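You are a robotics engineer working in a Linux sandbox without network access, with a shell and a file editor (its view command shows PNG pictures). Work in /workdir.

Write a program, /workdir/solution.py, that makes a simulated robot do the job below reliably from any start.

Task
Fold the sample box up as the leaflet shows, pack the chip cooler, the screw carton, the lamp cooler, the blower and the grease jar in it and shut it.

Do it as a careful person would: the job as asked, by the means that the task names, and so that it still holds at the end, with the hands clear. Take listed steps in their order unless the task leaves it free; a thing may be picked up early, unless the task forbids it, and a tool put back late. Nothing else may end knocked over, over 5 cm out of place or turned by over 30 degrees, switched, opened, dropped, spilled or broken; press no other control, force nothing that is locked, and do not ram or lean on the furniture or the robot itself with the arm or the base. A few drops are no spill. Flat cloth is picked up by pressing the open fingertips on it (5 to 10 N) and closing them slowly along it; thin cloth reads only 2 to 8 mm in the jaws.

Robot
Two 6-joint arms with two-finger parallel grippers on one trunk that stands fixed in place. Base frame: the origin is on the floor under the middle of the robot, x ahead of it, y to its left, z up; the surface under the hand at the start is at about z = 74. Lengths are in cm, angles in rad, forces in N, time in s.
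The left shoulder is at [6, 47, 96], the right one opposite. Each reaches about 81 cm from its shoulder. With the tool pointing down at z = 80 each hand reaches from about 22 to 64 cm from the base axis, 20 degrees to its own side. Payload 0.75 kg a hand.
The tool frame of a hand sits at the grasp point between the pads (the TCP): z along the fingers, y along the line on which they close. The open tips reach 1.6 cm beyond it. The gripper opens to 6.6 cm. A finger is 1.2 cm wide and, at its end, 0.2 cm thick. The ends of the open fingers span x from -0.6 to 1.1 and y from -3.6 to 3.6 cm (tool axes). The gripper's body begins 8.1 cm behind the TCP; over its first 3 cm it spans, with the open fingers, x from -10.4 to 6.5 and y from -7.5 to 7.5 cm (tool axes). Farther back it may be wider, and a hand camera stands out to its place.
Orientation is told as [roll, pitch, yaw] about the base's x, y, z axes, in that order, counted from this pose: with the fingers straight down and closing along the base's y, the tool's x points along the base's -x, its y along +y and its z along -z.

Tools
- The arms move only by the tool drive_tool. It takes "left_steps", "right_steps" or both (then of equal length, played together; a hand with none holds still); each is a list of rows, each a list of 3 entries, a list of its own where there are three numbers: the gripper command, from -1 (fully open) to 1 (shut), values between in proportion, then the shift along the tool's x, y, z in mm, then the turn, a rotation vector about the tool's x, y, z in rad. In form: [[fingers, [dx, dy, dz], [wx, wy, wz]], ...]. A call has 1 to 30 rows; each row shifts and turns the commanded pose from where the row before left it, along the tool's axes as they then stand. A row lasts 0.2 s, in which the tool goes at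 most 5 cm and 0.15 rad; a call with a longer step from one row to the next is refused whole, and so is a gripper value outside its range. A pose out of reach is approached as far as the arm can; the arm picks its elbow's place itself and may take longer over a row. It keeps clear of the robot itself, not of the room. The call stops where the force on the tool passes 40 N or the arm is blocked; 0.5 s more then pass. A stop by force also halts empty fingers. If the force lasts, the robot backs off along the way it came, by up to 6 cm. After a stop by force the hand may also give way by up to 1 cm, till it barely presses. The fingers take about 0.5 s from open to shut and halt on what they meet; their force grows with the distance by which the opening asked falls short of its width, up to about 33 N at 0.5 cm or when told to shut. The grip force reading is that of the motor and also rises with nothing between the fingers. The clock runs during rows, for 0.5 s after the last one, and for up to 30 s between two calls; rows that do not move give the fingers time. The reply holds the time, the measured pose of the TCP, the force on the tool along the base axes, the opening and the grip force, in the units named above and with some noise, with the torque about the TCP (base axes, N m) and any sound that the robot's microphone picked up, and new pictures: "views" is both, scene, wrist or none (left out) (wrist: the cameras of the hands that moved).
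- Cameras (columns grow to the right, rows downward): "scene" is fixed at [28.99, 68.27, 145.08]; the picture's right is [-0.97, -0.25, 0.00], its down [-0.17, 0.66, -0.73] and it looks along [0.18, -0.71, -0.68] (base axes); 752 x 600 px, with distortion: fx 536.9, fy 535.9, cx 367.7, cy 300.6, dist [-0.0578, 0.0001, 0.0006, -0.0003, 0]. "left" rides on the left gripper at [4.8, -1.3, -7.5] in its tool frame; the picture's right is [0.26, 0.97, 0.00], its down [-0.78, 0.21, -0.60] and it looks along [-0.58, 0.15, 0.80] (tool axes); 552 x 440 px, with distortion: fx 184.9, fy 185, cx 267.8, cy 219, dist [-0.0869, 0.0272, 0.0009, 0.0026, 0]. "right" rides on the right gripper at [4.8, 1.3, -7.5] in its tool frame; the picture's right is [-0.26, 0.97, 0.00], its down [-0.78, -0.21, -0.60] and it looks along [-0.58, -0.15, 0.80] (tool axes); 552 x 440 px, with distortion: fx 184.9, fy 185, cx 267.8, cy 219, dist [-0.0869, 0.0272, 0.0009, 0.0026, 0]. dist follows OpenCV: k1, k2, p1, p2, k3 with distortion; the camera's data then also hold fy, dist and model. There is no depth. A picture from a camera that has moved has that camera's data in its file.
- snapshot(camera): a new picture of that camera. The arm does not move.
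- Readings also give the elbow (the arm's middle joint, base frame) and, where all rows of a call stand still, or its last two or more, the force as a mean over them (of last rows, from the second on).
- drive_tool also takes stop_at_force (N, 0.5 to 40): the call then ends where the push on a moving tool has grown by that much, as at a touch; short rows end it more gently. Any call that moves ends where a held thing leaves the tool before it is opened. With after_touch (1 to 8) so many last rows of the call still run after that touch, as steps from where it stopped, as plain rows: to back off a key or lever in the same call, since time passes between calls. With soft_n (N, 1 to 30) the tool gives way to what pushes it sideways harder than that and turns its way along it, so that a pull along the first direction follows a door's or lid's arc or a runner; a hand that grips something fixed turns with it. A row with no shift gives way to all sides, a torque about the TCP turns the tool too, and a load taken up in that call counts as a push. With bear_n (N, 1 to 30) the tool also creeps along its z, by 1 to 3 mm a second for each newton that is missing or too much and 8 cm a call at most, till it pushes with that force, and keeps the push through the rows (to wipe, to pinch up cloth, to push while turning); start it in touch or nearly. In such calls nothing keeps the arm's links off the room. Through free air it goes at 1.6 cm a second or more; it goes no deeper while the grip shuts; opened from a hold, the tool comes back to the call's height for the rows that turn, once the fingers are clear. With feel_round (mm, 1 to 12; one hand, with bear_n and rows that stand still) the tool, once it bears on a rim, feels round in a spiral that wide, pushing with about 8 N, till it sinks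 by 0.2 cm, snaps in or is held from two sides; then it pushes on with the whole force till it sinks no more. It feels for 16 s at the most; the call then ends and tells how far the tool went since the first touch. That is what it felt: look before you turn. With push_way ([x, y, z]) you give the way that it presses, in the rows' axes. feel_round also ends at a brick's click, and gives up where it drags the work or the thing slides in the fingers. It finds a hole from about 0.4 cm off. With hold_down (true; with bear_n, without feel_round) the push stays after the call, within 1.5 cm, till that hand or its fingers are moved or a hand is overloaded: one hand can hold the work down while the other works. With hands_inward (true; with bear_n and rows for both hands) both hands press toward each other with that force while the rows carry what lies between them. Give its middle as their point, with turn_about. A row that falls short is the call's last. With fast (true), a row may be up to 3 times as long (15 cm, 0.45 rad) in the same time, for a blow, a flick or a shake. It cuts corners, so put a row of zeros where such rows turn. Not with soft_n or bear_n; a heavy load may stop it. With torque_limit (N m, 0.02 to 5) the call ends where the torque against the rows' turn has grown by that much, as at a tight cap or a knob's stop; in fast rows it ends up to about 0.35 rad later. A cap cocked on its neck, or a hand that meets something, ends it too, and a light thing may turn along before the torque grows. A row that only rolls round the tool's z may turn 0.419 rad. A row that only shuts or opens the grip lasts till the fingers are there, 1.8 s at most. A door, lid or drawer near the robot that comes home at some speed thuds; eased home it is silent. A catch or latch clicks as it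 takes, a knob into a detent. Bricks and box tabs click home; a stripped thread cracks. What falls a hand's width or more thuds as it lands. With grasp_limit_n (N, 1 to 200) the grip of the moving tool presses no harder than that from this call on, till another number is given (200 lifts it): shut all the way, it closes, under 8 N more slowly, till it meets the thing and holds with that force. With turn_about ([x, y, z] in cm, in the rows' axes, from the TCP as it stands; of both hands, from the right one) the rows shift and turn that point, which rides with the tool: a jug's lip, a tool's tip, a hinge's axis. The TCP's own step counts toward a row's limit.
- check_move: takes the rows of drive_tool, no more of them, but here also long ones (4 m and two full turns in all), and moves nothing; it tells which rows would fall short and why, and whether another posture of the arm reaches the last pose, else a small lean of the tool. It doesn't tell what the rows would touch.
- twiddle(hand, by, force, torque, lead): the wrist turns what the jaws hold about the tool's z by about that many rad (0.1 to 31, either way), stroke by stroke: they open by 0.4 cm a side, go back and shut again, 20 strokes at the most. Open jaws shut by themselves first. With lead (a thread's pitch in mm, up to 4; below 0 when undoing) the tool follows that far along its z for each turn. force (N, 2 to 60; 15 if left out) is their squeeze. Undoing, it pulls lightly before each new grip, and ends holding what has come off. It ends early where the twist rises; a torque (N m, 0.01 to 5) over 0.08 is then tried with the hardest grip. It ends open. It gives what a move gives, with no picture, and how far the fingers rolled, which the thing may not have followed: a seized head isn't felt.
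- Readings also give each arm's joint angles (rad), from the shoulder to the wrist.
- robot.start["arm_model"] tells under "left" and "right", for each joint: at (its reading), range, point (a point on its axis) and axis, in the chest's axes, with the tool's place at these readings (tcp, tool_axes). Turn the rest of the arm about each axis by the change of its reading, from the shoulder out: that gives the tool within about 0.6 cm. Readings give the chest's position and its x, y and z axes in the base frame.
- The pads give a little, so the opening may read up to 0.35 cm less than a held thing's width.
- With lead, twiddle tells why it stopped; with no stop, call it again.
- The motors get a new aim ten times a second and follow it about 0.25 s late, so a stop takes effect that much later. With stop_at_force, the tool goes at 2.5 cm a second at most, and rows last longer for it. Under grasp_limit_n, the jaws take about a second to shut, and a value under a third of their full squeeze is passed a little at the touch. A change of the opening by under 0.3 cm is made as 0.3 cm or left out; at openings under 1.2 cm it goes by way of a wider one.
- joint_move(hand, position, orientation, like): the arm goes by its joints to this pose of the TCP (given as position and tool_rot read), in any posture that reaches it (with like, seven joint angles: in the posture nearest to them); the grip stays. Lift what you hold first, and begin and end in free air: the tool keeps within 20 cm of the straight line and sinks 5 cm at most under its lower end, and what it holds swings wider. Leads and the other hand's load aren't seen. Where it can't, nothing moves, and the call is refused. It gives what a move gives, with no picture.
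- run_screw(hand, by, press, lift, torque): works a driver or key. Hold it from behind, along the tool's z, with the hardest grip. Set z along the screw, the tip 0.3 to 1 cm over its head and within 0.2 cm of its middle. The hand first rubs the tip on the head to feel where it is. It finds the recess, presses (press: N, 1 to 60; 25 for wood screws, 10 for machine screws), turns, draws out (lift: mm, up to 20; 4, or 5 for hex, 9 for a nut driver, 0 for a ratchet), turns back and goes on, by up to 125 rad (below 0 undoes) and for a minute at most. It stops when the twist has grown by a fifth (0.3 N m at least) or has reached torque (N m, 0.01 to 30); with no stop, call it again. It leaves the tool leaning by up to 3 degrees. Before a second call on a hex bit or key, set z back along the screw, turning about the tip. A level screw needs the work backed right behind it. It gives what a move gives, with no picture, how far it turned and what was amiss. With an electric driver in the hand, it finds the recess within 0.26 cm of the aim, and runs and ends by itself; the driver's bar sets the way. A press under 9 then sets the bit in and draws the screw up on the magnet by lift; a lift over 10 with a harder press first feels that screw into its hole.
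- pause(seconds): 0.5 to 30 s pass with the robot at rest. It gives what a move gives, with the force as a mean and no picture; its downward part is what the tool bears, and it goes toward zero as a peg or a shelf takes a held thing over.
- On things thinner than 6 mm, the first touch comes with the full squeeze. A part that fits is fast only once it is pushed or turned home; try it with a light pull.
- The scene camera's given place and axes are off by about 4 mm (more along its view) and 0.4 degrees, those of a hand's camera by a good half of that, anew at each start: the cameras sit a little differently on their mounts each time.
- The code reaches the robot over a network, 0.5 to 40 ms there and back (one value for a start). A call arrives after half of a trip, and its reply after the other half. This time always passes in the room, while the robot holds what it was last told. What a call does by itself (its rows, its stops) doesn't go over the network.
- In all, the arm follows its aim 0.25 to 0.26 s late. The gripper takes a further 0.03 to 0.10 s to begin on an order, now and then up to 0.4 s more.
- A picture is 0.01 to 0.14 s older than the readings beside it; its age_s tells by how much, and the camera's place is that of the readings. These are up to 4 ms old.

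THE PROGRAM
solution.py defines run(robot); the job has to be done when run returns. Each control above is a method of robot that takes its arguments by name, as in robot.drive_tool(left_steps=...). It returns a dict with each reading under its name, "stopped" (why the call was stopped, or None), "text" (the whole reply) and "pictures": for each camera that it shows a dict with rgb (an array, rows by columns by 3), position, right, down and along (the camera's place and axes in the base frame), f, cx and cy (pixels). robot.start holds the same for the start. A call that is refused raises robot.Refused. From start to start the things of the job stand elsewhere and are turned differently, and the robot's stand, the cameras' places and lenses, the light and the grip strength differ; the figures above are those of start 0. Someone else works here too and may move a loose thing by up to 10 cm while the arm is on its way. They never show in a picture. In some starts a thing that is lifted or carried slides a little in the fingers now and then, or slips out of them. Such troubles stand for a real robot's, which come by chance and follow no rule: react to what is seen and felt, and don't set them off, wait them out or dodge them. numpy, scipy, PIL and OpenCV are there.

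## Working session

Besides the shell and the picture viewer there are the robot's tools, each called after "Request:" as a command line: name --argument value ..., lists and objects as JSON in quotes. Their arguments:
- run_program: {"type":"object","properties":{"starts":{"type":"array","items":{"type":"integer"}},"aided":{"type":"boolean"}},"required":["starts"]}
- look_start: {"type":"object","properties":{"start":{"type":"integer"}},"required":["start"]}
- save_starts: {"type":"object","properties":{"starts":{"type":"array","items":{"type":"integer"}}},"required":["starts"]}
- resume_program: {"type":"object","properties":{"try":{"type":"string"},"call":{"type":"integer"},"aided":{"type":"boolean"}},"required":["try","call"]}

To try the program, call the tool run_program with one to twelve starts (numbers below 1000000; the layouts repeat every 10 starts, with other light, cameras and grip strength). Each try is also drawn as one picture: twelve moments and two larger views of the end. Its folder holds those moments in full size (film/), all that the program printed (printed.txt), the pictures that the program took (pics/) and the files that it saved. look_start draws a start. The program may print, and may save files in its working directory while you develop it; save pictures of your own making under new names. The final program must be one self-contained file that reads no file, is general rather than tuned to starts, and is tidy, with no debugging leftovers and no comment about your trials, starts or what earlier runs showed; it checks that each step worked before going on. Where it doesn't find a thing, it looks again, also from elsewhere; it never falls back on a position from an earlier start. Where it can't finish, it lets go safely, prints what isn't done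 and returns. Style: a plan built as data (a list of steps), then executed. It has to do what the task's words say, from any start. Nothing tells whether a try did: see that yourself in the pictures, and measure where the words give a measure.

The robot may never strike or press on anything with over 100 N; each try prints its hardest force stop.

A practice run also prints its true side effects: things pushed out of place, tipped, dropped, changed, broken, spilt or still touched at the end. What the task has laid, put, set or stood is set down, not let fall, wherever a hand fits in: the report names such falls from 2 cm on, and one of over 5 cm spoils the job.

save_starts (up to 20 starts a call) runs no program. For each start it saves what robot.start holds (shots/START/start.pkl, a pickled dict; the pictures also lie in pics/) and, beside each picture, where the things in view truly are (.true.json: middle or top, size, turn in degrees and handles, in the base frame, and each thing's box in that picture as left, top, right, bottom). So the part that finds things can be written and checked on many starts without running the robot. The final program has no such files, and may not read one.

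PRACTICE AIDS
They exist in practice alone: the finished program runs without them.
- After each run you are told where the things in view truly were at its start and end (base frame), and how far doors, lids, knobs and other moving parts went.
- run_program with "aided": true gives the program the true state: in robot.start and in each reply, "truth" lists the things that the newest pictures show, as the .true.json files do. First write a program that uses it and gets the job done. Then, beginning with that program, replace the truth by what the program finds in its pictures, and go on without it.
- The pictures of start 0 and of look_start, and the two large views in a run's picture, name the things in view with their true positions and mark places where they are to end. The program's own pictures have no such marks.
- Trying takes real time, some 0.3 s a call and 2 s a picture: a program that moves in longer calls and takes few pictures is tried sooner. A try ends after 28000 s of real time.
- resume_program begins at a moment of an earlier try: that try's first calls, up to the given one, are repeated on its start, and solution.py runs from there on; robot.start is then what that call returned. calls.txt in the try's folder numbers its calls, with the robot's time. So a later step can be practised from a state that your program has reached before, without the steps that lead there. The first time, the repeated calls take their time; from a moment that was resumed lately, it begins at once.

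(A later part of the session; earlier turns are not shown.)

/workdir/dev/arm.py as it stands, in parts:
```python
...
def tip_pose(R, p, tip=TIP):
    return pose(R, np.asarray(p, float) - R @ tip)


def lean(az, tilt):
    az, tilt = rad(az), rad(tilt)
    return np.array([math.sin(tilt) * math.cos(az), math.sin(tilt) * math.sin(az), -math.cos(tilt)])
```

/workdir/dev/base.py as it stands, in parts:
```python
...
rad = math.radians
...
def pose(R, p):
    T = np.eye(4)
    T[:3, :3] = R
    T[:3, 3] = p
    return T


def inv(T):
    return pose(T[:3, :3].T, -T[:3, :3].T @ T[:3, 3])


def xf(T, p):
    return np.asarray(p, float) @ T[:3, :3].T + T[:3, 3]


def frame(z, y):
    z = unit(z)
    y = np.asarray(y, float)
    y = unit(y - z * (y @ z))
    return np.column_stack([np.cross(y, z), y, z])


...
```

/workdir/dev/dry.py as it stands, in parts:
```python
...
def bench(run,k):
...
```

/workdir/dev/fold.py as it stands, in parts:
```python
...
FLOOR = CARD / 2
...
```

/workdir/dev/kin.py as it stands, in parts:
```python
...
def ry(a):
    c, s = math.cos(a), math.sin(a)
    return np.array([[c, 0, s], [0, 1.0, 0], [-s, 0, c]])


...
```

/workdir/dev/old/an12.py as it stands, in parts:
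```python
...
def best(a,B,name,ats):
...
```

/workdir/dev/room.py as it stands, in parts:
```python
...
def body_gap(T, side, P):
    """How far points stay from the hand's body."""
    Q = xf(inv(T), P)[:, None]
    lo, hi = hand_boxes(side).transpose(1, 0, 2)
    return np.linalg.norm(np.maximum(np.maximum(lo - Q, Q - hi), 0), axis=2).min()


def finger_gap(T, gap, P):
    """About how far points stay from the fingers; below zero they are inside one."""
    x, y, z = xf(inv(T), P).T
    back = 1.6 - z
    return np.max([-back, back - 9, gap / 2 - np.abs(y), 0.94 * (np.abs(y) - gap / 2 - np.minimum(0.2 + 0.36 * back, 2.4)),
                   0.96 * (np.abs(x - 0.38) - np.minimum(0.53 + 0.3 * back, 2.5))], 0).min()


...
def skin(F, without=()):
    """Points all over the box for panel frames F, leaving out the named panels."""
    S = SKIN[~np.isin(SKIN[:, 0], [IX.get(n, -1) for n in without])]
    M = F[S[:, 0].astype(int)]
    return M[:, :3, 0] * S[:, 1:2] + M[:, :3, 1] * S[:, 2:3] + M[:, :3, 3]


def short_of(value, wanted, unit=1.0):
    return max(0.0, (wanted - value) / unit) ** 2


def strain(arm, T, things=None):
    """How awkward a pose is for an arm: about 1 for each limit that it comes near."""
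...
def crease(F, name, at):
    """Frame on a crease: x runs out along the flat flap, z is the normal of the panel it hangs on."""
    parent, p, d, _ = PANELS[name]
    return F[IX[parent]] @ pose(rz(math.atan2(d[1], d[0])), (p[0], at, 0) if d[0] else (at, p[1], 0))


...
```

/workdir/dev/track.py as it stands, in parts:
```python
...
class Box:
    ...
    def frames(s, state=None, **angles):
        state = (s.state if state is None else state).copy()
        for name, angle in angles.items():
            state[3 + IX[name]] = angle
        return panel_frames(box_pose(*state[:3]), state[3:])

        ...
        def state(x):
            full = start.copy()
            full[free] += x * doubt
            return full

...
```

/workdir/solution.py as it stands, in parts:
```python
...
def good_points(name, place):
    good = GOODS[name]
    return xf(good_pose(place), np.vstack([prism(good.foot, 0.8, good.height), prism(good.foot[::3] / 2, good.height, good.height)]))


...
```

```bash
cd /workdir/dev; cat track.py see.py | head -330; cat dry.py; cat /tmp/a.py | head -40; cat n l
```

```text
def sides_of(P):
    return [(P[k % len(P)], P[(k + 1) % len(P)]) for k in range(6)]


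FACES = np.array([[[[*a, z], [*b, z]] for a, b in sides_of(P)] for P in OUTLINES for z in (-CARD / 2, CARD / 2)])
OWNER = np.repeat(np.arange(len(NAMES)), 2)


def cut_edges():
    """The blank's cut edges, which are brown: panel, both ends and the outward normal."""
    out = []
    for i, P in enumerate(OUTLINES):
        for a, b in sides_of(P)[:len(P)]:
            n = unit([b[1] - a[1], a[0] - b[0]])
            if not any(within(Q, ((a + b) / 2 + 0.03 * n)[None])[0] for Q in OUTLINES):
                out.append([i, *a, 0, *b, 0, *n, 0])
    out = np.array(out)
    return out[:, 0].astype(int), out[:, 1:].reshape(-1, 3, 3)


CUT_OWNER, CUT_LINES = cut_edges()


def units(V):
    return V / (np.linalg.norm(V, axis=-1, keepdims=True) + 1e-12)


def cover(F, eye, rays):
    """How deep (rad) each ray lies within the box's silhouette; below zero it misses the box."""
    M = F[OWNER]
    V = np.einsum('fij,fekj->kefi', M[:, :3, :3], FACES) + M[:, :3, 3] - eye
    N = units(np.cross(V[0], V[1])) * np.sign(np.sum(M[:, :3, 2] * V[0, 0], 1))[:, None]
    return (N.astype(np.float32).reshape(-1, 3) @ rays.T).reshape(6, len(M), -1).min(0).max(0)


def off_cut(F, eye, rays):
    """How far (rad) each ray passes from the nearest cut edge that faces the camera."""
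    M = F[CUT_OWNER]
    A, B, out = np.einsum('fij,fkj->kfi', M[:, :3, :3], CUT_LINES)
    A, B = A + M[:, :3, 3] - eye, B + M[:, :3, 3] - eye
    facing = np.sum(out * units(A + B), 1) < 0.1
    A, B = units(A[facing]), units(B[facing])
    N = units(np.cross(A, B))
    beyond = np.minimum(0, np.minimum(np.cross(N, A) @ rays.T, np.cross(B, N) @ rays.T))
    return np.hypot(N @ rays.T, beyond).min(0, initial=1.0)


class Sight:
    """What a picture tells of the box: rays to card and table, to their boundary and to brown edges."""

    def __init__(s, view):
        s.view, s.eye, s.pixel = view, view.T[:3, 3], 1 / view.K[0, 0]
        f = cv2.GaussianBlur(view.rgb.astype(np.float32), (0, 0), 1.0)
        rows, cols = np.mgrid[4:f.shape[0] - 4:7, 4:f.shape[1] - 4:7].reshape(2, -1)
        label, (rays, near) = view.card[rows, cols], s.cast(np.c_[cols, rows])
        keep = near & (np.abs(label) > 0.5)
        s.grid, s.label = rays[keep], label[keep]
        tint = f[..., 1] - f[..., 0]
        uv, n = s.ridges(np.hypot(*np.gradient(tint)), tint, 4.0)
        inside = uv - 4 * n
        good = (sample(view.green, uv + 3 * n) > 0.8) & (sample(view.card, inside) > 0.3) & (sample(view.light, uv - 2 * n) > 70)
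        uv, n = [v[good][::1 + good.sum() // 600] for v in (uv, n)]
        (s.edge, near), beyond = s.cast(uv), s.cast(uv + 2 * n)[0]
        s.edge, s.beyond = s.edge[near], beyond[near]
        s.band = np.linalg.norm(s.edge - s.beyond, axis=1)
        warm = (f[..., 0] - f[..., 2]) / (f[..., 0] + 20)
        thin = cv2.morphologyEx(np.maximum(warm, -0.03), cv2.MORPH_TOPHAT, np.ones((13, 13), np.uint8))
        crest = (thin > 0.08) & (view.light > 50) & (view.white < 220) & (thin >= 0.9 * cv2.dilate(thin, np.ones((3, 3), np.uint8)))
        uv = np.argwhere(crest)[:, ::-1]
        s.brown = s.cast(uv[::1 + len(uv) // 400])[0]

    def cast(s, uv):
        """Unit rays through pixels, and whether they meet the table where the work goes on."""
        d = units(s.view.rays(uv)) if len(uv) else np.zeros((0, 3))
        P = s.eye + d * ((TABLE - s.eye[2]) / np.minimum(d[:, 2], -1e-3))[:, None]
        return d.astype(np.float32), (P[:, 0] > 15) & (P[:, 0] < np.where(np.abs(P[:, 1]) < 24, 65, 72)) & (np.abs(P[:, 1]) < 61)

    @staticmethod
    def ridges(slope, tint, least):
        """Pixels where the tint changes fastest, and the way in which it grows."""
        at = np.argwhere(slope > least)
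        uv = at[:, ::-1].astype(float)
        n = units(np.stack(np.gradient(tint)[::-1], -1)[at[:, 0], at[:, 1]])
        a, b, c = [sample(slope, uv + k * n) for k in (-1, 0, 1)]
        top = (b >= a) & (b > c)
        return (uv + n * ((c - a) / (2 * (2 * b - a - c) + 1e-6))[:, None])[top], n[top]

    def score(s, F, blur):
        near = np.exp(-(off_cut(F, s.eye, s.brown) / blur) ** 2).sum()
        return s.label[cover(F, s.eye, s.grid) > 0].sum() + 0.15 * near

    def misses(s, F):
        return np.r_[cover(F, s.eye, s.beyond) + s.band, off_cut(F, s.eye, s.brown)] / s.pixel


class Box:
    """The box's place (x, y, yaw) and its crease angles, as last seen or expected."""

    def __init__(s, place):
        s.state = np.r_[place, np.zeros(len(NAMES))]
        s.doubt = np.zeros(len(s.state))

    def __getitem__(s, name):
        return s.state[3 + IX[name]]

    def expect(s, name, angle, doubt):
        s.state[3 + IX[name]], s.doubt[3 + IX[name]] = angle, doubt

    @property
    def pose(s):
        return box_pose(*s.state[:3])

    def frames(s, state=None, **angles):
        state = (s.state if state is None else state).copy()
        for name, angle in angles.items():
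            state[3 + IX[name]] = angle
        return panel_frames(box_pose(*state[:3]), state[3:])

    def fit(s, sights, slid=1.5):
        """Fits the state to the sights; returns how many boundary points agree with it, and their share."""
        s.doubt[:3] = slid, slid, 3 * slid
        free, start = np.flatnonzero(s.doubt > 0), s.state.copy()
        doubt = s.doubt[free]

        def state(x):
            full = start.copy()
            full[free] += x * doubt
            return full

        def worth(x, blur):
            F = s.frames(state(x))
            return sum(v.score(F, blur) for v in sights) - 1.5 * x @ x
        x = np.zeros(len(free))
        for size, blur in ((0.7, 0.06), (0.5, 0.05), (0.25, 0.03), (0.1, 0.02)):
            for k in np.flatnonzero(np.r_[[True] * 3, doubt[3:] > 4]):
                x = max((x + size * j * np.eye(len(x))[k] for j in range(-3, 4)), key=lambda c: worth(c, blur))
        for scale in (4.0, 1.5, 0.8):
            def residuals(c):
                F = s.frames(state(c))
                m = np.concatenate([v.misses(F) for v in sights]) / scale
                return np.r_[0.5 * m / np.sqrt(1 + m * m / 4), c]
            x = least_squares(residuals, x, jac=lambda c: slopes(residuals, c, 0.004), max_nfev=8).x
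        J = slopes(residuals, x, 0.02)
        s.state, s.spread = state(x), np.zeros(len(start))
        s.spread[free] = np.sqrt(np.diag(np.linalg.inv(J.T @ J))) * doubt
        s.doubt[free] = np.clip(3 * s.spread[free], 2, doubt)
        F = s.frames()
        m = np.abs(np.concatenate([v.misses(F)[:len(v.edge)] for v in sights]))
        return np.sum(m < 2), np.sum(m < 2) / max(1, np.sum(m < 20))


def slopes(f, x, step):
    y = f(x)
    return np.array([(f(x + step * e) - y) / step for e in np.eye(len(x))]).T
class View(Cam):
    """A picture with the maps that tell card from table, and the arm's joints when it was taken."""

    def __init__(s, p, arm=None):
        super().__init__(p)
        f = cv2.GaussianBlur(s.rgb.astype(np.float32), (0, 0), 0.7)
        s.white, s.light = f.min(2), f.max(2)
        s.green = np.clip(((f[..., 1] - f[..., 0]) / (f[..., 1] + 10) - 0.12) / 0.12, 0, 1) * np.clip((f[..., 1] - 25) / 15, 0, 1)
        s.card = np.clip((s.white - 70) / 50, 0, 1) * (1 - s.green) - s.green
        s.arm, s.given = arm, s.T.copy()
        if arm:
            s.q, s.gap, s.seat = arm.q.copy(), arm.gap, inv(arm.read) @ s.given

    def sees(s, P):
        Pc = xf(inv(s.T), P)
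        uv = s.pix(Pc)
        inside = np.all((uv > 4) & (uv < np.array(s.white.shape[::-1]) - 5), -1)
        return uv, inside & (Pc[..., 2] > 1.5) & (np.hypot(Pc[..., 0], Pc[..., 1]) < 2.2 * Pc[..., 2])

    def normals(s, P, along, out):
        """Pixels of edge points, and the edge's outward normal in the picture."""
        uv = s.proj(P)
        t = s.proj(P + 0.02 * along) - uv
        n = np.c_[t[:, 1], -t[:, 0]] / (np.linalg.norm(t, axis=1)[:, None] + 1e-9)
        return uv, n * np.sign(np.sum(n * (s.proj(P + 0.02 * out) - uv), 1))[:, None]


def sample(img, uv):
    return map_coordinates(img, [uv[..., 1], uv[..., 0]], order=1, mode='nearest')


def find_steps(img, uv, n, reach, gate=None):
    """Strongest fall of brightness along each normal: its pixel and its height."""
    t = np.arange(-reach - 1, reach + 1.1, 0.5)
    S = uv[:, None] + t[None, :, None] * n[:, None]
    v = sample(img, S)
    fall = v[:, :-4] - v[:, 4:]
    worth = fall if gate is None else fall * sample(gate, S[:, 2:-2] + 2.5 * n[:, None])
    k, i = np.clip(worth.argmax(1), 1, fall.shape[1] - 2), np.arange(len(uv))
    a, b, c = fall[i, k - 1], fall[i, k], fall[i, k + 1]
    off = t[2:-2][k] + 0.5 * np.clip((c - a) / (2 * (2 * b - a - c) + 1e-6), -1, 1)
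    return uv + off[:, None] * n, worth[i, k]


CUT = EDGES[EDGES[:, 5] < 0]
FLAT = np.c_[CUT[:, 1:3], np.full(len(CUT), CARD / 2)]
FLAT_OUT = np.c_[CUT[:, 3:5], np.zeros(len(CUT))]
FLAT_ALONG = np.cross([0, 0, 1.0], FLAT_OUT)


def blank_score(view, B, band):
    """How well a flat blank at B has card inside its outline and table outside."""
    total = 0
    for sign in (1, -1):
        uv, ok = view.sees(xf(B, FLAT - sign * band * FLAT_OUT))
        uv = np.rint(uv[ok]).astype(int)
        total += sign * view.card[uv[:, 1], uv[:, 0]].sum()
    return total


def find_blank(view):
    """The flat blank's place, searched for over the whole table."""
    best = []
    for yaw in range(-60, 61, 5):
        best += [(blank_score(view, box_pose(x, y, yaw), 1.5), x, y, yaw) for x in range(30, 62, 2) for y in range(-20, 26, 2)]
    p = np.array(max(best)[1:], float)
    steps = np.array(list(np.ndindex(5, 5, 5))) - 2.0
    for size in (0.6, 0.25):
        p = max(p + steps * size * [1, 1, 2.5], key=lambda c: blank_score(view, box_pose(*c), 1.5 * size))
    return p


def sight_blank(view, B, turn):
    """The camera's pose against the flat blank and the weight of that measurement, or None."""
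    start, pivot = view.T.copy(), pose(np.eye(3), -view.seat[:3, :3].T @ view.seat[:3, 3] if view.arm else [0, 0, 0])
    steps = np.array(list(np.ndindex(7, 7, 7))) / 3 - 1
    for size in (turn, turn / 3):
        T = view.T
        trials = [T @ pivot @ pose(rotv(w * size), [0, 0, 0]) @ inv(pivot) for w in steps]
        view.T = max(trials, key=lambda C: blank_score(view, T @ inv(C) @ B, 0.3 + 8 * size))
    P, along, out = xf(B, FLAT), FLAT_ALONG @ B[:3, :3].T, FLAT_OUT @ B[:3, :3].T
    for reach in (12, 8, 5, 3, 2):
        uv, n = view.normals(P, along, out)
        hit, height = find_steps(view.white, uv, n, reach, view.green)
        ok, T = (height > 30) & view.sees(P)[1], view.T
        if ok.sum() < 45:
            return None

        def residuals(x):
            miss = np.sum((view.pix(xf(inv(T @ nudge(x)), P[ok])) - hit[ok]) * n[ok], 1)
            return np.r_[miss, unnudge(inv(start) @ T @ nudge(x)) * [10, 10, 10, 0.5, 0.5, 0.5]]
        fit = least_squares(residuals, np.zeros(6), loss='cauchy', f_scale=max(0.5, reach / 5))
        view.T = T @ nudge(fit.x)
    if np.median(np.abs(fit.fun)) > 0.4:
        return None
    spread = np.linalg.inv(fit.jac.T @ fit.jac) + np.diag([0.001] * 3 + [0.03] * 3) ** 2
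    return inv(B) @ view.T, np.linalg.cholesky(np.linalg.inv(spread)).T


def finger_outline(gap):
    """Points on the fingertips' outline as a hand's camera sees it, and the way it runs (tool frame)."""
    P, along = [], []
    for side in (1, -1):
        a, b = np.array([-0.154, side * gap / 2, 1.6]), np.array([0.906, side * gap / 2, 1.6])
        for p, q in [(a + [-0.3, 0, -1.6], a), (a, b), (b, b + [0.2, side * 1.1, -1.6])]:
            P += [p + (q - p) * t for t in np.linspace(0.2, 0.8, 5)]
            along += [side * (q - p)] * 5
    return np.array(P), np.array(along)


def sight_fingers(views):
    """Where the open fingertips' outline lies in a hand's pictures: points, pixels and normals."""
    view, P, along = views[0], *finger_outline(OPEN)
    light = np.percentile([v.light for v in views], 75, axis=0)
    shift = np.zeros(3)
    for reach in (8, 5, 3, 2):
        def pixels(x, Q=P):
            return view.pix(xf(inv(view.seat), Q) - x)
        uv = pixels(shift)
        t = pixels(shift, P + 0.01 * along) - uv
        n = np.c_[-t[:, 1], t[:, 0]] / np.linalg.norm(t, axis=1)[:, None]
        hit, height = find_steps(light, uv, n, reach)
        ok = height > 20
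        shift = least_squares(lambda x: np.r_[np.sum((pixels(x) - hit) * n, 1)[ok], x], shift, loss='soft_l1', f_scale=0.5).x
    return P[ok], hit[ok], n[ok]


def calibrate(arms, sights, fingers, place):
    """Fits the blank's place and each arm's joint offsets, shift and camera mount to all sightings."""
    prior = np.array([0.015, 0.015, 0.015, 0.05, 0.05, 0.08, 0.4, 0.4, 0.15, 0.005, 0.005, 0.005, 0.25, 0.25, 0.35])

    def apply(x):
        for a, p in zip(arms, x[3:].reshape(-1, 15) * prior):
            a.offsets, a.shift, a.mount = p[:6], p[6:9], nudge(p[9:])
        return box_pose(*(place + x[:3]))

    def residuals(x):
        B, out = apply(x), [x[3:]]
        for view, C, weight in sights:
            if view.arm:
                out.append(weight @ unnudge(inv(B @ C) @ view.arm.true(view.q) @ view.seat @ view.arm.mount))
            else:
                out.append(unnudge(inv(view.given) @ B @ C) / [0.007, 0.007, 0.007, 0.4, 0.4, 0.7])
        for view, (P, hit, n) in fingers:
            out.append(np.sum((view.pix(xf(inv(view.seat @ view.arm.mount), P)) - hit) * n, 1) / 0.8)
        return np.concatenate(out)
    x = least_squares(residuals, np.zeros(3 + 15 * len(arms)), diff_step=None, x_scale=1.0).x
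    x = least_squares(residuals, x, loss='soft_l1', f_scale=2.0).x
    apply(x)
    return place + x[:3]
import os
HERE=os.path.dirname(os.path.abspath(__file__))
exec(open(HERE+"/off.py").read())
exec(open(HERE+"/dbg.py").read())
OUT=[]
def note(*a): OUT.append(' '.join(map(str,a)))
def where(*a): pass
tell=spotted=where
def bench(run,k):
    raw=open(rundir(run)+f'/ck{k}.pkl','rb').read()
    s,_=restore(Fake(1),base64.b64encode(zlib.compress(raw)))
    def move(paths,width=None,push=None,**o):
        for a,p in paths.items():
            a.q=a.q_aim=a.joints(p[-1] if isinstance(p,list) else p,None)[0]
            if push and a in push: a.push=np.array(push[a],float)
        return dict(stopped=None)
    s.rig.move=move; s.rig.settle=lambda a:None; s.rig.insist=lambda *a,**k:0; s.look=lambda *a,**k:1; s.go=lambda a,T,**k:move({a:T})
    for a in (s.left,s.right): a.gap=0.2
    return s
import sys; sys.path.insert(0,'/workdir/dev')
from dry import *
def table_edge(view):
    X, Y = np.meshgrid(np.arange(34, 22, -0.1), np.arange(-35, 55, 0.5))
    uv, seen = view.sees(np.dstack([X, Y, np.full_like(X, TABLE)]))
    white, green = sample(view.white, uv), sample(view.green, uv)
    line = (white - np.maximum(np.roll(white, 8, 1), np.roll(white, -8, 1))) * np.roll(green, 8, 1) * seen
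    line[:, :8] = line[:, -8:] = 0
    rows = np.flatnonzero(line.max(1) > 20)
    x,y=X[0, line[rows].argmax(1)],Y[rows,0]
    m=np.median(x); ok=np.abs(x-m)<.6
    prof=np.median(white[rows[ok]],0); k=np.argmin(abs(X[0]-m))
    return m,len(rows),ok.sum(),np.polyfit(y[ok],x[ok],1),np.round(prof[k-7:k+8])
for k in (0,2,3,4,5,6,7,8,9,11):
    D=pickle.load(open(rundir(f'075_start{k}')+'/items.pkl','rb')); v=toview(D[0]); s=bench(f'075_start{k}',1)
    m,*r=table_edge(v); off=s.box.state[0]-D[0]['truth']['sample box']['centre'][0]
    print(k,round(m,2),'true',round(m-off,2),*r)
#!/bin/bash
# prints notes of the latest (or given) run
d=$(ls -d /workdir/runs/${1:-}* | tail -1); echo $d; cut -c1-${W:-190} $d/notes.txt | sed 's/np.float64//g; s/  */ /g; s/\[ /[/g; s/ \]/]/g; s/stopped in row/row/; s/: the force on the tool passed its limit at 40 N.*//'
#!/bin/bash
W=${W:-230} $(dirname $0)/n $1 | sed 's/n[89]. f[89]. nF[89]. fF[89]. //g; s/F[89]. R[78]. I[0-9]* //g; s/nB8. fB8. //g'
```

```bash
cd /workdir/dev; ls old; grep -il "drag\|slide" old/* | head -20; cat exp.py; cat kin.py | head -70; grep -n "def rz\|def ry" *.py
```

```text
an10.py
an11.py
an12.py
an2.py
an3.py
an4.py
an5.py
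an6.py
an7.py
an8.py
an9.py
c1.py
e1.py
e10.py
e11.py
e12.py
e13.py
e14.py
e15.py
e2.py
e3.py
e4.py
e5.py
e6.py
e7.py
e8.py
e9.py
fold_v1.py
mk.sh
plan_v1.py
rect.py
refine.py
top.py
walls_v1.py
x1.py
old/e10.py
old/fold_v1.py
old/walls_v1.py
def on_side(angle, d):
    """Where a point of a side's outer face lies across its crease, d from it."""
    return (ry(-rad(angle)) @ [d, 0, -FLOOR])[::2]


def sweep_side(s, name, S=7):
    arm = s.left
    def stations(first):
        return [(WALL + 0.8, -FLOOR, first, OPEN)] + [(*on_side(a, WALL), first - a / 8, OPEN) for a in (0, 10, 20, 30, 40)] + \
            [(2.5, 2.7, -20, OPEN), (*on_side(68, 2.7), -22, 5), (*on_side(76, 2.7), -14, 2.5), (*on_side(85, 2.7), -5, CARD)]
    def poses(at, flip, slant, first):
        H = crease(s.box.frames(), name, at)
        return [astride(H, *st, flip, 1, slant) for st in stations(first)]
    things = s.things([name, name + '_front', name + '_back'])
    def cost(o):
        return 3 * effort(arm, poses(*o)[::3], things) + 0.02 * (o[0] - 4) ** 2 + (o[2] / 20) ** 2 + (o[3] + 12) / 6
    best = min([(at, flip, slant, first) for at in (0, 3, 6) for flip in FLIPS for slant in (-12, 0, 12) for first in (-7, -12)], key=cost)
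    note('sweep', best, round(cost(best), 1))
    s.go(arm, raised(poses(*best)[0], 8), width=OPEN, rest=1)
    s.hold(s.right, -5.0, poses(*best)[::3])
    for S in (6,9,12,16):
        s.go(arm, raised(poses(*best)[0], 5), width=OPEN, rest=1)
        s.look(arm, slid=0.5)
        P, flip, H = poses(*best), best[1], crease(s.box.frames(), name, best[0])
        arm.finger = flip
        s.rig.move({arm: raised(P[0], 1.0)}, free=True)
        s.rig.move({arm: P[0]}, speed=0.4)
        s.rig.move({arm: [P[0]] * 2}, push={arm: [0, 0, -5]})
        s.rig.move({arm: P[1]}, speed=0.3, push={arm: -S * H[:3, 0] + [0, 0, -4]})
        s.rig.move({arm: [P[1]] * 2}, push={arm: -S * H[:3, 0]})
        tell(s, arm, H, flip, 'free')
        s.rig.move({arm: P[2:4]}, speed=0.4, push={arm: -S * (H[:3, 0] + [0, 0, 0.3])})
        tell(s, arm, H, flip, f'S{S} a20')
        s.rig.move({arm: P[4]}, speed=0.4, push={arm: -0.8 * S * (H[:3, 0] + [0, 0, 0.5])})
        tell(s, arm, H, flip, 'a30')
        if TQ[IX[name]] > 18:
            break
        s.rig.move({arm: raised(P[4], 2)}, push={arm: [0, 0, 0]})
    s.rig.move({arm: P[5]}, speed=0.5, push={arm: -4 * (H[:3, 0] + [0, 0, 0.8])})
    tell(s, arm, H, flip, 'a40')
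    s.rig.move({arm: P[6:]}, width=[OPEN, 5, 2.5, 0], speed=0.8, rest=2, push={arm: [0, 0, 0]})
    arm.finger = 0
    tell(s, arm, H, flip, 'pinch')
    s.box.expect(name, 85, 8)
    s.unhold(s.right)
Job.sweep_side=sweep_side
PLAN=[('survey',),('find_goods',),('sweep_side','near')]
def rz(a):
    c, s = math.cos(a), math.sin(a)
    return np.array([[c, -s, 0], [s, c, 0], [0, 0, 1.0]])


def ry(a):
    c, s = math.cos(a), math.sin(a)
    return np.array([[c, 0, s], [0, 1.0, 0], [-s, 0, c]])


def wrap(a):
    return (a + math.pi) % (2 * math.pi) - math.pi


class Chain:
    """Kinematics of one arm: waist, shoulder, elbow, forearm roll, wrist pitch, wrist roll."""
    CRANK = 0.196

    def __init__(s, start, hand):
        m = start['arm_model'][hand]
        P = np.array(m['point'])
        s.S = P[1] + [0, 0, round(start['chest position'][2], 1)]
        s.L = [np.linalg.norm(P[3] - P[1]), np.linalg.norm(P[5] - P[3]), np.linalg.norm(np.array(m['tcp']) - P[5])]
        k = math.copysign(1, m['axis'][0][2])
        s.sign = np.array([k, 1, 1, k, 1, k])
        s.range = np.sort(np.delete(np.array(m['range']), 2, 0) * s.sign[:, None], 1)

    def read(s, angles):
        return np.delete(np.array(angles), 2) * s.sign

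    def links(s, q):
        Z = rz(q[0])
        E = s.S + Z @ ry(q[1] + s.CRANK)[:, 2] * s.L[0]
        F = Z @ ry(q[1] + q[2])
        W = E + F[:, 2] * s.L[1]
        G = F @ rz(q[3])
        R = G @ ry(q[4]) @ rz(q[5])
        return E, W, pose(R, W + R[:, 2] * s.L[2]), np.array([[0, 0, 1], Z[:, 1], Z[:, 1], F[:, 2], G[:, 1], R[:, 2]])

    def fk(s, q):
        return s.links(q)[2]

    def jacobian(s, q):
        E, W, T, A = s.links(q)
        return np.vstack([np.cross(A, T[:3, 3] - np.array([s.S, s.S, E, W, W, W])).T, A.T])

    def ik(s, T, near=None):
        """Joint angles for a tool pose, and by how much (cm) it lies beyond the arm's reach."""
        w = T[:3, 3] - T[:3, 2] * s.L[2] - s.S
        az, r, d = math.atan2(w[1], w[0]), math.hypot(w[0], w[1]), np.linalg.norm(w)
        over = d - (s.L[0] + s.L[1])
        d = min(d, s.L[0] + s.L[1] - 1e-3)
        a = math.atan2(r, w[2])
        a1 = a - math.acos(np.clip((s.L[0] ** 2 + d * d - s.L[1] ** 2) / (2 * s.L[0] * d), -1, 1))
        a2 = a + math.acos(np.clip((s.L[1] ** 2 + d * d - s.L[0] ** 2) / (2 * s.L[1] * d), -1, 1))
        M = (rz(az) @ ry(a2)).T @ T[:3, :3]
        p, r1, r2 = math.acos(np.clip(M[2, 2], -1, 1)), math.atan2(M[1, 2], M[0, 2]), math.atan2(M[2, 1], -M[2, 0])
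        q = np.array([az, a1 - s.CRANK, a2 - a1 + s.CRANK, r1, p, r2])
        if near is not None:
            alt = q * [1, 1, 1, 1, -1, 1] + [0, 0, 0, math.pi, 0, math.pi]
            both = [near + wrap(c - near) for c in (q, alt)]
            q = min(both, key=lambda c: np.abs(c - near).sum())
        return q, over
kin.py:1:def rz(a):
kin.py:6:def ry(a):
```

```bash
cd /workdir; ls runs | wc -l; ls runs | head -40 | tr '\n' ' '; du -sh runs; df -h /workdir | tail -1
```

```text
103
002_start0 003_start0 004_start0 005_start0 006_start0 007_start0 008_start0 009_start0 010_start0 011_start0 012_start0 013_start0 014_start0 015_start0 016_start0 016_start1 016_start2 017_start0 018_start0 019_start0 020_start0 021_start0 022_start0 023_start0 024_start0 025_start0 026_start1 027_start1 028_start1 029_start1 030_start1 031_start1 032_start1 033_start1 034_start1 035_start1 036_start1 037_start1 038_start1 039_start1 2.7G	runs
/dev/vda        252G  4.2G   77G   6% /
```

```bash
cd /workdir/dev; grep -n -i "drag\|slide" old/e10.py old/fold_v1.py | head -20; for f in old/e1.py old/e2.py old/e3.py old/e4.py old/e5.py old/e6.py; do echo "== $f"; head -c 700 $f; done
```

```text
old/e10.py:9:        rig.move(at(t,.1),speed=1,views='scene' if t==1 else None); rep(rig,f'drag{t}')
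old/fold_v1.py:168:    def drag(s, arm, place):
old/fold_v1.py:187:            s.drag(arm, place)
== old/e1.py
import pickle
LOG=[]
def run(robot):
    st={'r':robot.start}
    cmd={h:read_pose(robot.start,h) for h in HANDS}
    def rep(r,h,tag):
        st['r']=r
        M=read_pose(r,h); D=inv(cmd[h])@M
        print(tag,h,'t',r['time_s'],'meas-cmd',np.round(M[:3,3]-cmd[h][:3,3],2),np.round(np.degrees(logr(M[:3,:3]@cmd[h][:3,:3].T)),1),'F',r[h+'_force'],r['stopped'],r[h+'_joint angles'])
        LOG.append((tag,h,cmd[h].copy(),{k:v for k,v in r.items()}))
    def go(h,T,g=-1,step=2.5,views='none',tag=''):
        A=cmd[h]; D=inv(A)@T
        n=max(1,int(np.ceil(max(np.linalg.norm(D[:3,3])/step,np.linalg.norm(logr(D[:3,:3]))/0.12))))
        P=[blend(A,T,i/n) for i in range(n+1)]
        rows=[row(g== old/e2.py
import pickle
def run(robot):
    LOG=[]
    ch={h:Chain(robot.start,h) for h in HANDS}
    cmd={h:read_pose(robot.start,h) for h in HANDS}
    def go(Ts,g=1,step=2.5,views='none',tag='',**kw):
        n=1
        for h,T in Ts.items():
            D=inv(cmd[h])@T
            n=max(n,int(np.ceil(max(np.linalg.norm(D[:3,3])/step,np.linalg.norm(logr(D[:3,:3]))/0.12))))
        rows={}
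        for h,T in Ts.items():
            P=[blend(cmd[h],T,i/n) for i in range(n+1)]
            rows[h]=[row(g,P[i],P[i+1]) for i in range(n)]
        for i in range(0,n,30):
            k={h+'_steps':rows[h][i:i+30] for h in Ts}
            if i+30>=n and views!='none': k['views']=views
            r=robot.dr== old/e3.py
def run(robot):
    rig=Rig(robot); L,R=rig.left,rig.right
    L.shift=np.array([.3,.55,-.15]); R.shift=np.array([.55,-.25,0])
    rig.settle(L); rig.settle(R)
    B=box_pose(41.3,3.5,4); Rb=B[:3,:3]
    def P(a,p,z,y,tip=TIP):
        w=xf(B,p); return tip_pose(Rb@frame(z,y),w,tip)
    hold=lambda z:P(R,[-1,-5,z],lean(60,30),[-1,.5,0])
    rig.move({L:P(L,[-10,14,15],lean(-80,30),[1,0,0]),R:hold(12)},width=0,free=True); rep(rig,'up')
    rig.move({R:hold(1.5)},free=True); rep(rig,'over',R)
    rig.move({R:hold(-.6)},speed=.5,views='both'); rep(rig,'hold',R)
    # far side by friction
    zf=lean(-90,40); f=lambda x,z:P(L,[x,5,z],zf,[1,0,0],np.array([0,0,1.6]))
    rig.move({L:f(16.5,10)},fr== old/e4.py
def run(robot):
    rig=Rig(robot); L,R=rig.left,rig.right
    rig.settle(L); rig.settle(R)
    L.shift=np.array([.3,.55,-.3]); R.shift=np.array([.55,-.25,-.3])
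    B=box_pose(41.3,3.5,4); Rb=B[:3,:3]
    def P(a,p,z,y,tip=TIP):
        w=xf(B,p); return tip_pose(Rb@frame(z,y),w,tip)
    hold=lambda z,y=1:P(R,[0,y,z],lean(60,35),[-1,.57,0])
    zf=lean(-90,25); g=lambda x,z:P(L,[x,1.5,z],zf,[1,0,-.3],np.array([.9,3.3,1.6]))
    rig.travel({L:g(16.5,12),R:hold(12)},width={L:OPEN,R:0})
    rig.move({R:hold(1.5)},free=True)
    rig.move({R:hold(0)},speed=.5); rig.move({R:hold(0)},push={R:[0,0,-15]}); rep(rig,'hold',R)
    rig.move({L:g(16.2,1.5)},free=True); rep(rig,'over',L)
    rig.move({L:g(== old/e5.py
def run(robot):
    rig=Rig(robot); L,R=rig.left,rig.right
    rig.settle(L); rig.settle(R)
    c=Cam(robot.start['pictures']['scene'])
    C=c.T[:3,3]; v=unit(c.T[:3,2]-.25*c.T[:3,0]+.15*c.T[:3,1])
    z=unit(np.cross(v,[0,0,1.]))*-1; 
    if z[0]<0: z=-z
    p=C+v*36+z*7
    print(p,z)
    R1=frame(z,v)
    rig.move({L:pose(frame(lean(0,40),[0,1,0]),[42,35,112])},free=True)
    for w in (OPEN,0):
      for a in ((0,45,90,135,180) if w else (180,90,0)):
        T=pose(R1@rz(rad(a)),p); print(L.chain.ik(T)[0].round(2))
        rig.move({L:T},width=w,free=True,views='both',rest=2); rep(rig,f'r{a}',L)
    # how close may the hands come to the stand
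    rig.move({L:pose(frame(lean(-90,10),[1,0,== old/e6.py
def run(robot):
    rig=Rig(robot); L,R=rig.left,rig.right
    rig.settle(L); rig.settle(R)
    L.shift=np.array([.3,.55,-.3]); R.shift=np.array([.55,-.25,-.3])
    B=box_pose(41.3,3.5,4); Rb=B[:3,:3]
    def P(a,p,z,y,tip=TIP):
        w=xf(B,p); return tip_pose(Rb@frame(z,y),w,tip)
    hold=lambda z,y=-1:P(L,[0,y,z],lean(-70,30),[1,.36,0])
    zf=lean(90,42); g=lambda y,z:P(R,[0,y,z],zf,[0,1,0],np.array([.45,-3.4,1.6]))
    rig.travel({R:g(-20.5,12),L:hold(12)},width={R:OPEN,L:0})
    rig.move({L:hold(1.5)},free=True)
    rig.move({L:hold(0)},speed=.5); rig.move({L:hold(0)},push={L:[0,0,-12]}); rep(rig,'hold',L)
    rig.move({R:g(-20.5,1.5)},free=True); rep(rig,'over',R); print(L.q,R.q)
  
```

```bash
cd /workdir/dev; cat old/e10.py; grep -l "drag1" ../runs/*/printed.txt | head; f=$(grep -l "drag1" ../runs/*/printed.txt | head -1); cut -c1-200 $f | head -14
```

```text
def run(robot):
    rig,L,R,B=setup0(robot)
    p0=np.array([40.81,3.31,4.01]); p1=np.array([41,17.5,0])
    def at(t,z): 
        Bt=box_pose(*(p0+(p1-p0)*t)); return {L:poke(L,xf(Bt,[0,22,z]),5),R:poke(R,xf(Bt,[-2,-16.5,z]),20)}
    rig.travel(at(0,8),width=0); rig.move(at(0,1.2),free=True); rig.move(at(0,.14),speed=.5); rep(rig,'touch')
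    rig.move(at(0,.1),push={L:[0,0,-7],R:[0,0,-7]}); rep(rig,'press')
    for t in (.25,.5,.75,1):
        rig.move(at(t,.1),speed=1,views='scene' if t==1 else None); rep(rig,f'drag{t}')
    up(rig,(L,R)); park(rig,R); B=tbox(rig); F=panel_frames(B,np.zeros(15)); a=L
    def rp(t): rep(rig,t,a); print('    ',tips(a,H),rig.last[a.hand+'_grip_force'])
    H=crease(F,'far',6); G=lambda u,w,phi,gap:astride(H,u,w,phi,gap,0,1)
    rig.travel({a:G(-.9,8,-2.5,6.6)},width=OPEN)
    rig.move({a:G(-.9,1.2,-2.5,6.6)},free=True); rig.move({a:G(-.9,.14,-2.5,6.6)},speed=.4); rp('touch')
    rig.move({a:G(-.9,.1,-2.5,6.6)},push={a:[0,0,-15]}); rp('press')
    rig.move({a:G(-.9,.1,-2.5,5.8)},width=5.8); rp('w')
    for phi in (5,15,25,35,45):
        rig.move({a:G(-.8,0.1,phi,5.8)},width=0,speed=.8,grasp_limit_n=8,views='both' if phi==45 else None); rp(f'phi{phi}')
        if a.gap<4.5: break
    rig.move({a:G(-.8,0.1,45,6.6)},width=6.6); rp('open')
    rig.move({a:[G(-1.2,1,20,6.6),G(-1.2,1,-2,6.6)]},push={a:[0,0,0]},views='both'); rp('back')
    save()
../runs/018_start0/printed.txt
touch t=6.8 l:err[-0.07  0.1   0.02] F[ 2. -0.  8.] w0.0 r:err[-0.03 -0.01  0.19] F[ 0. -2.  8.] w0.0  box[41.3, 3.5, 74.2] yaw4.0 tilt0   
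press t=7.5 l:err[-0.06  0.09  0.03] F[ 6. -5. 18.] w0.0 r:err[-0.03 -0.01  0.19] F[ 1.  0. 13.] w0.0  box[41.3, 3.5, 74.2] yaw4.0 tilt0   
drag0.25 t=8.9 l:err[-0.32 -0.31  0.06] F[10. -9. -2.] w0.0 r:err[ 0.55 -1.09  0.23] F[ -8. -18.  18.] w0.0  box[41.4, 4.0, 74.2] yaw4.0 tilt0   
drag0.5 t=10.2 l:err[-0.4  -0.29  0.05] F[ 8. -7. -2.] w0.0 r:err[ 0.78 -1.17  0.21] F[ -6. -19.  17.] w0.0  box[41.4, 4.9, 74.2] yaw4.0 tilt0   
drag0.75 t=11.5 l:err[-0.21 -0.41  0.04] F[ 9. -7.  0.] w0.0 r:err[ 0.83 -1.14  0.23] F[ -6. -18.  16.] w0.0  box[41.5, 5.7, 74.2] yaw4.0 tilt0   
drag1 t=12.8 l:err[-0.25 -0.41  0.04] F[10. -7.  0.] w0.0 r:err[ 0.8  -1.17  0.24] F[ -6. -19.  15.] w0.0  box[41.5, 6.6, 74.1] yaw3.0 tilt0   
touch t=26.0 l:err[-0.24  0.08 -0.01] F[-5.  4. 10.] w6.52  box[41.4, 6.7, 74.2] yaw3.0 tilt0   
     [-1.1  -0.44  0.15] [ 5.41 -0.43 -0.18] 0.0
press t=26.7 l:err[-0.25  0.04 -0.04] F[-17.  11.  22.] w6.52  box[41.4, 6.7, 74.2] yaw3.0 tilt0   
     [-1.11 -0.46  0.07] [ 5.4  -0.48 -0.24] 0.0
w t=27.9 l:err[0.06 0.12 0.02] F[ 25. -16.   6.] w6.0  box[41.3, 6.7, 74.1] yaw3.0 tilt0   
     [-0.93  0.63  0.12] [ 5.07  0.63 -0.12] 4.6
phi5 t=29.9 l:err[-0.69  0.14 -0.07] F[ 15. -10.  10.] w4.48  box[41.2, 6.7, 74.1] yaw4.0 tilt0   
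     [-0.87  0.68  0.14] [3.6  0.71 0.42] 0.9
```

```bash
cd /workdir/dev; cat off.py; ls -d ../runs/07[5-9]* ../runs/08*; cat > /tmp/pin.py <<'E'
import sys; sys.path.insert(0,'/workdir/dev')
from dry import *
def pincost(s,theta,spot=(11.6,-7.2)):
    arm=s.right
    F=s.box.frames(); S=skin(F,['far','far_front','far_back']); H=crease(F,'far',0)
    M=H@pose(ry(rad(theta)),[0,0,0])@inv(H)
    things=np.vstack([xf(M,S)]+[good_points(n,p) for n,p in s.goods.items()])
    p=xf(s.box.pose,[*spot,FLOOR]); best=[]
    for tilt in (15,25,35,45):
        for az in range(30,150,15):
            for roll in range(0,360,30):
                T=tip_pose(frame(lean(az,tilt),lean(az+roll,90)),p)
                best.append((round(strain(arm,T,things)+short_of(finger_gap(T,0,things),.7,.4)+3*(1+T[2,2]),1),tilt,az,roll,round(body_gap(T,-1,things),1)))
    return min(best)
for run in ('077_start0','083_start2','077_start3','077_start4','083_start5','083_start6','083_start7','077_start8'):
    s=bench(run,2); print(run,np.round(s.box.state[:3]),[pincost(s,t) for t in (25,42,56)])
for place in ((42,12,-20),(42,10,-10),(40,10,0),(40,12,-25)):
    s.box.state[:3]=place; print(place,[pincost(s,t) for t in (56,64)])
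E
time python3 /tmp/pin.py
```

```text
import os
HERE=os.path.dirname(os.path.abspath(__file__))
for f in open(HERE+'/parts.txt').read().split(): exec(compile(open(HERE+'/'+f+'.py').read(),f+'.py','exec'))
import pickle,time,json,sys,glob
from PIL import Image
np.set_printoptions(linewidth=200,suppress=True,precision=2)
def note(*a): print(*a)
def draw(sight,F,k=2):
    v=sight.view; im=cv2.resize(v.rgb,None,fx=k,fy=k,interpolation=cv2.INTER_CUBIC)
    def dots(uv,c):
        for p in uv:
            if np.all(np.abs(p)<3000): cv2.circle(im,(int((p[0]+.5)*k),int((p[1]+.5)*k)),1,c,-1)
    for i,P in enumerate(OUTLINES):
        Q=np.array([[*(a+(b-a)*t),0] for a,b in sides_of(P)[:len(P)] for t in np.linspace(0,1,14)]); uv,ok=v.sees(xf(F[i],Q)); dots(uv[ok],(255,0,255))
    m=np.abs(sight.misses(F))<2; n=len(sight.edge)
    e=v.proj(sight.eye+sight.edge*20); dots(e[m[:n]],(0,0,255)); dots(e[~m[:n]],(255,0,0))
    b=v.proj(sight.eye+sight.brown*20); dots(b[m[n:]],(0,255,255)); dots(b[~m[n:]],(255,255,0))
    return im
def sheet(ims,out='/tmp/m.png',cols=2,w=700):
    h=int(w*.8); rows=(len(ims)+cols-1)//cols; M=np.zeros((rows*h,cols*w,3),np.uint8)
    for j,im in enumerate(ims): M[j//cols*h:j//cols*h+h,j%cols*w:j%cols*w+w]=cv2.resize(im,(w,h),interpolation=cv2.INTER_AREA)
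    Image.fromarray(M).save(out)
def rundir(r): return glob.glob(f'{HERE}/../runs/{r}*')[0]
def shots(r): return pickle.load(open(rundir(r)+'/shots.pkl','rb'))
def toview(d):
    T,K=d['T'],d['K']
    return View(dict(rgb=cv2.imdecode(d['png'],1),right=T[:3,0],down=T[:3,1],along=T[:3,2],position=T[:3,3],f=K[0,0],fy=K[1,1],cx=K[0,2],cy=K[1,2],dist=d['d']))
class Fake:
    def __init__(s,k=0): s.start=pickle.load(open(f'{HERE}/../shots/{k}/start.pkl','rb'))
../runs/075_start0
../runs/075_start11
../runs/075_start2
../runs/075_start3
../runs/075_start4
../runs/075_start5
../runs/075_start6
../runs/075_start7
../runs/075_start8
../runs/075_start9
../runs/076_start1
../runs/077_start0
../runs/077_start2
../runs/077_start3
../runs/077_start4
../runs/077_start7
../runs/077_start8
../runs/078_start0
../runs/079_start0
../runs/080_start7
../runs/081_start0
../runs/081_start4
../runs/081_start7
../runs/082_start7
../runs/083_start2
../runs/083_start5
../runs/083_start6
../runs/083_start7
077_start0 [41.  3.  4.] [(np.float64(1.0), 35, 60, 30, np.float64(1.8)), (np.float64(4.2), 25, 45, 30, np.float64(0.6)), (np.float64(5.6), 35, 75, 30, np.float64(0.0))]
083_start2 [46.  4.  0.] [(np.float64(3.4), 35, 45, 30, np.float64(1.2)), (np.float64(6.2), 35, 45, 330, np.float64(0.0)), (np.float64(9.8), 45, 75, 30, np.float64(0.0))]
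077_start3 [44.  5.  5.] [(np.float64(4.1), 35, 60, 30, np.float64(1.8)), (np.float64(7.0), 35, 45, 240, np.float64(0.0)), (np.float64(11.1), 35, 75, 300, np.float64(0.0))]
077_start4 [41.  7. -8.] [(np.float64(0.8), 35, 60, 30, np.float64(2.2)), (np.float64(2.1), 35, 75, 0, np.float64(1.3)), (np.float64(4.8), 35, 60, 30, np.float64(0.0))]
083_start5 [45.  6. -0.] [(np.float64(3.6), 35, 45, 30, np.float64(1.3)), (np.float64(6.5), 35, 45, 330, np.float64(0.0)), (np.float64(9.8), 35, 60, 210, np.float64(0.0))]
083_start6 [ 46.   7. -12.] [(np.float64(2.1), 35, 45, 30, np.float64(1.9)), (np.float64(4.8), 35, 75, 0, np.float64(1.6)), (np.float64(6.6), 35, 60, 30, np.float64(0.0))]
083_start7 [48.  5. -3.] [(np.float64(5.5), 35, 45, 30, np.float64(1.4)), (np.float64(8.0), 45, 60, 150, np.float64(0.0)), (np.float64(11.1), 35, 60, 210, np.float64(0.0))]
077_start8 [ 43.   4. -23.] [(np.float64(0.3), 25, 30, 30, np.float64(3.2)), (np.float64(0.3), 25, 60, 0, np.float64(2.6)), (np.float64(0.7), 35, 90, 0, np.float64(2.1))]
(42, 12, -20) [(np.float64(3.5), 35, 75, 0, np.float64(0.8)), (np.float64(4.7), 35, 90, 330, np.float64(1.3))]
(42, 10, -10) [(np.float64(5.4), 35, 60, 210, np.float64(0.0)), (np.float64(6.3), 45, 75, 120, np.float64(0.0))]
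(40, 10, 0) [(np.float64(7.7), 35, 75, 120, np.float64(0.0)), (np.float64(8.5), 35, 75, 120, np.float64(0.0))]
(40, 12, -25) [(np.float64(1.5), 35, 75, 0, np.float64(1.1)), (np.float64(1.5), 35, 90, 330, np.float64(2.1))]
real	0m17.814s
user	0m17.541s
sys	0m0.302s
```

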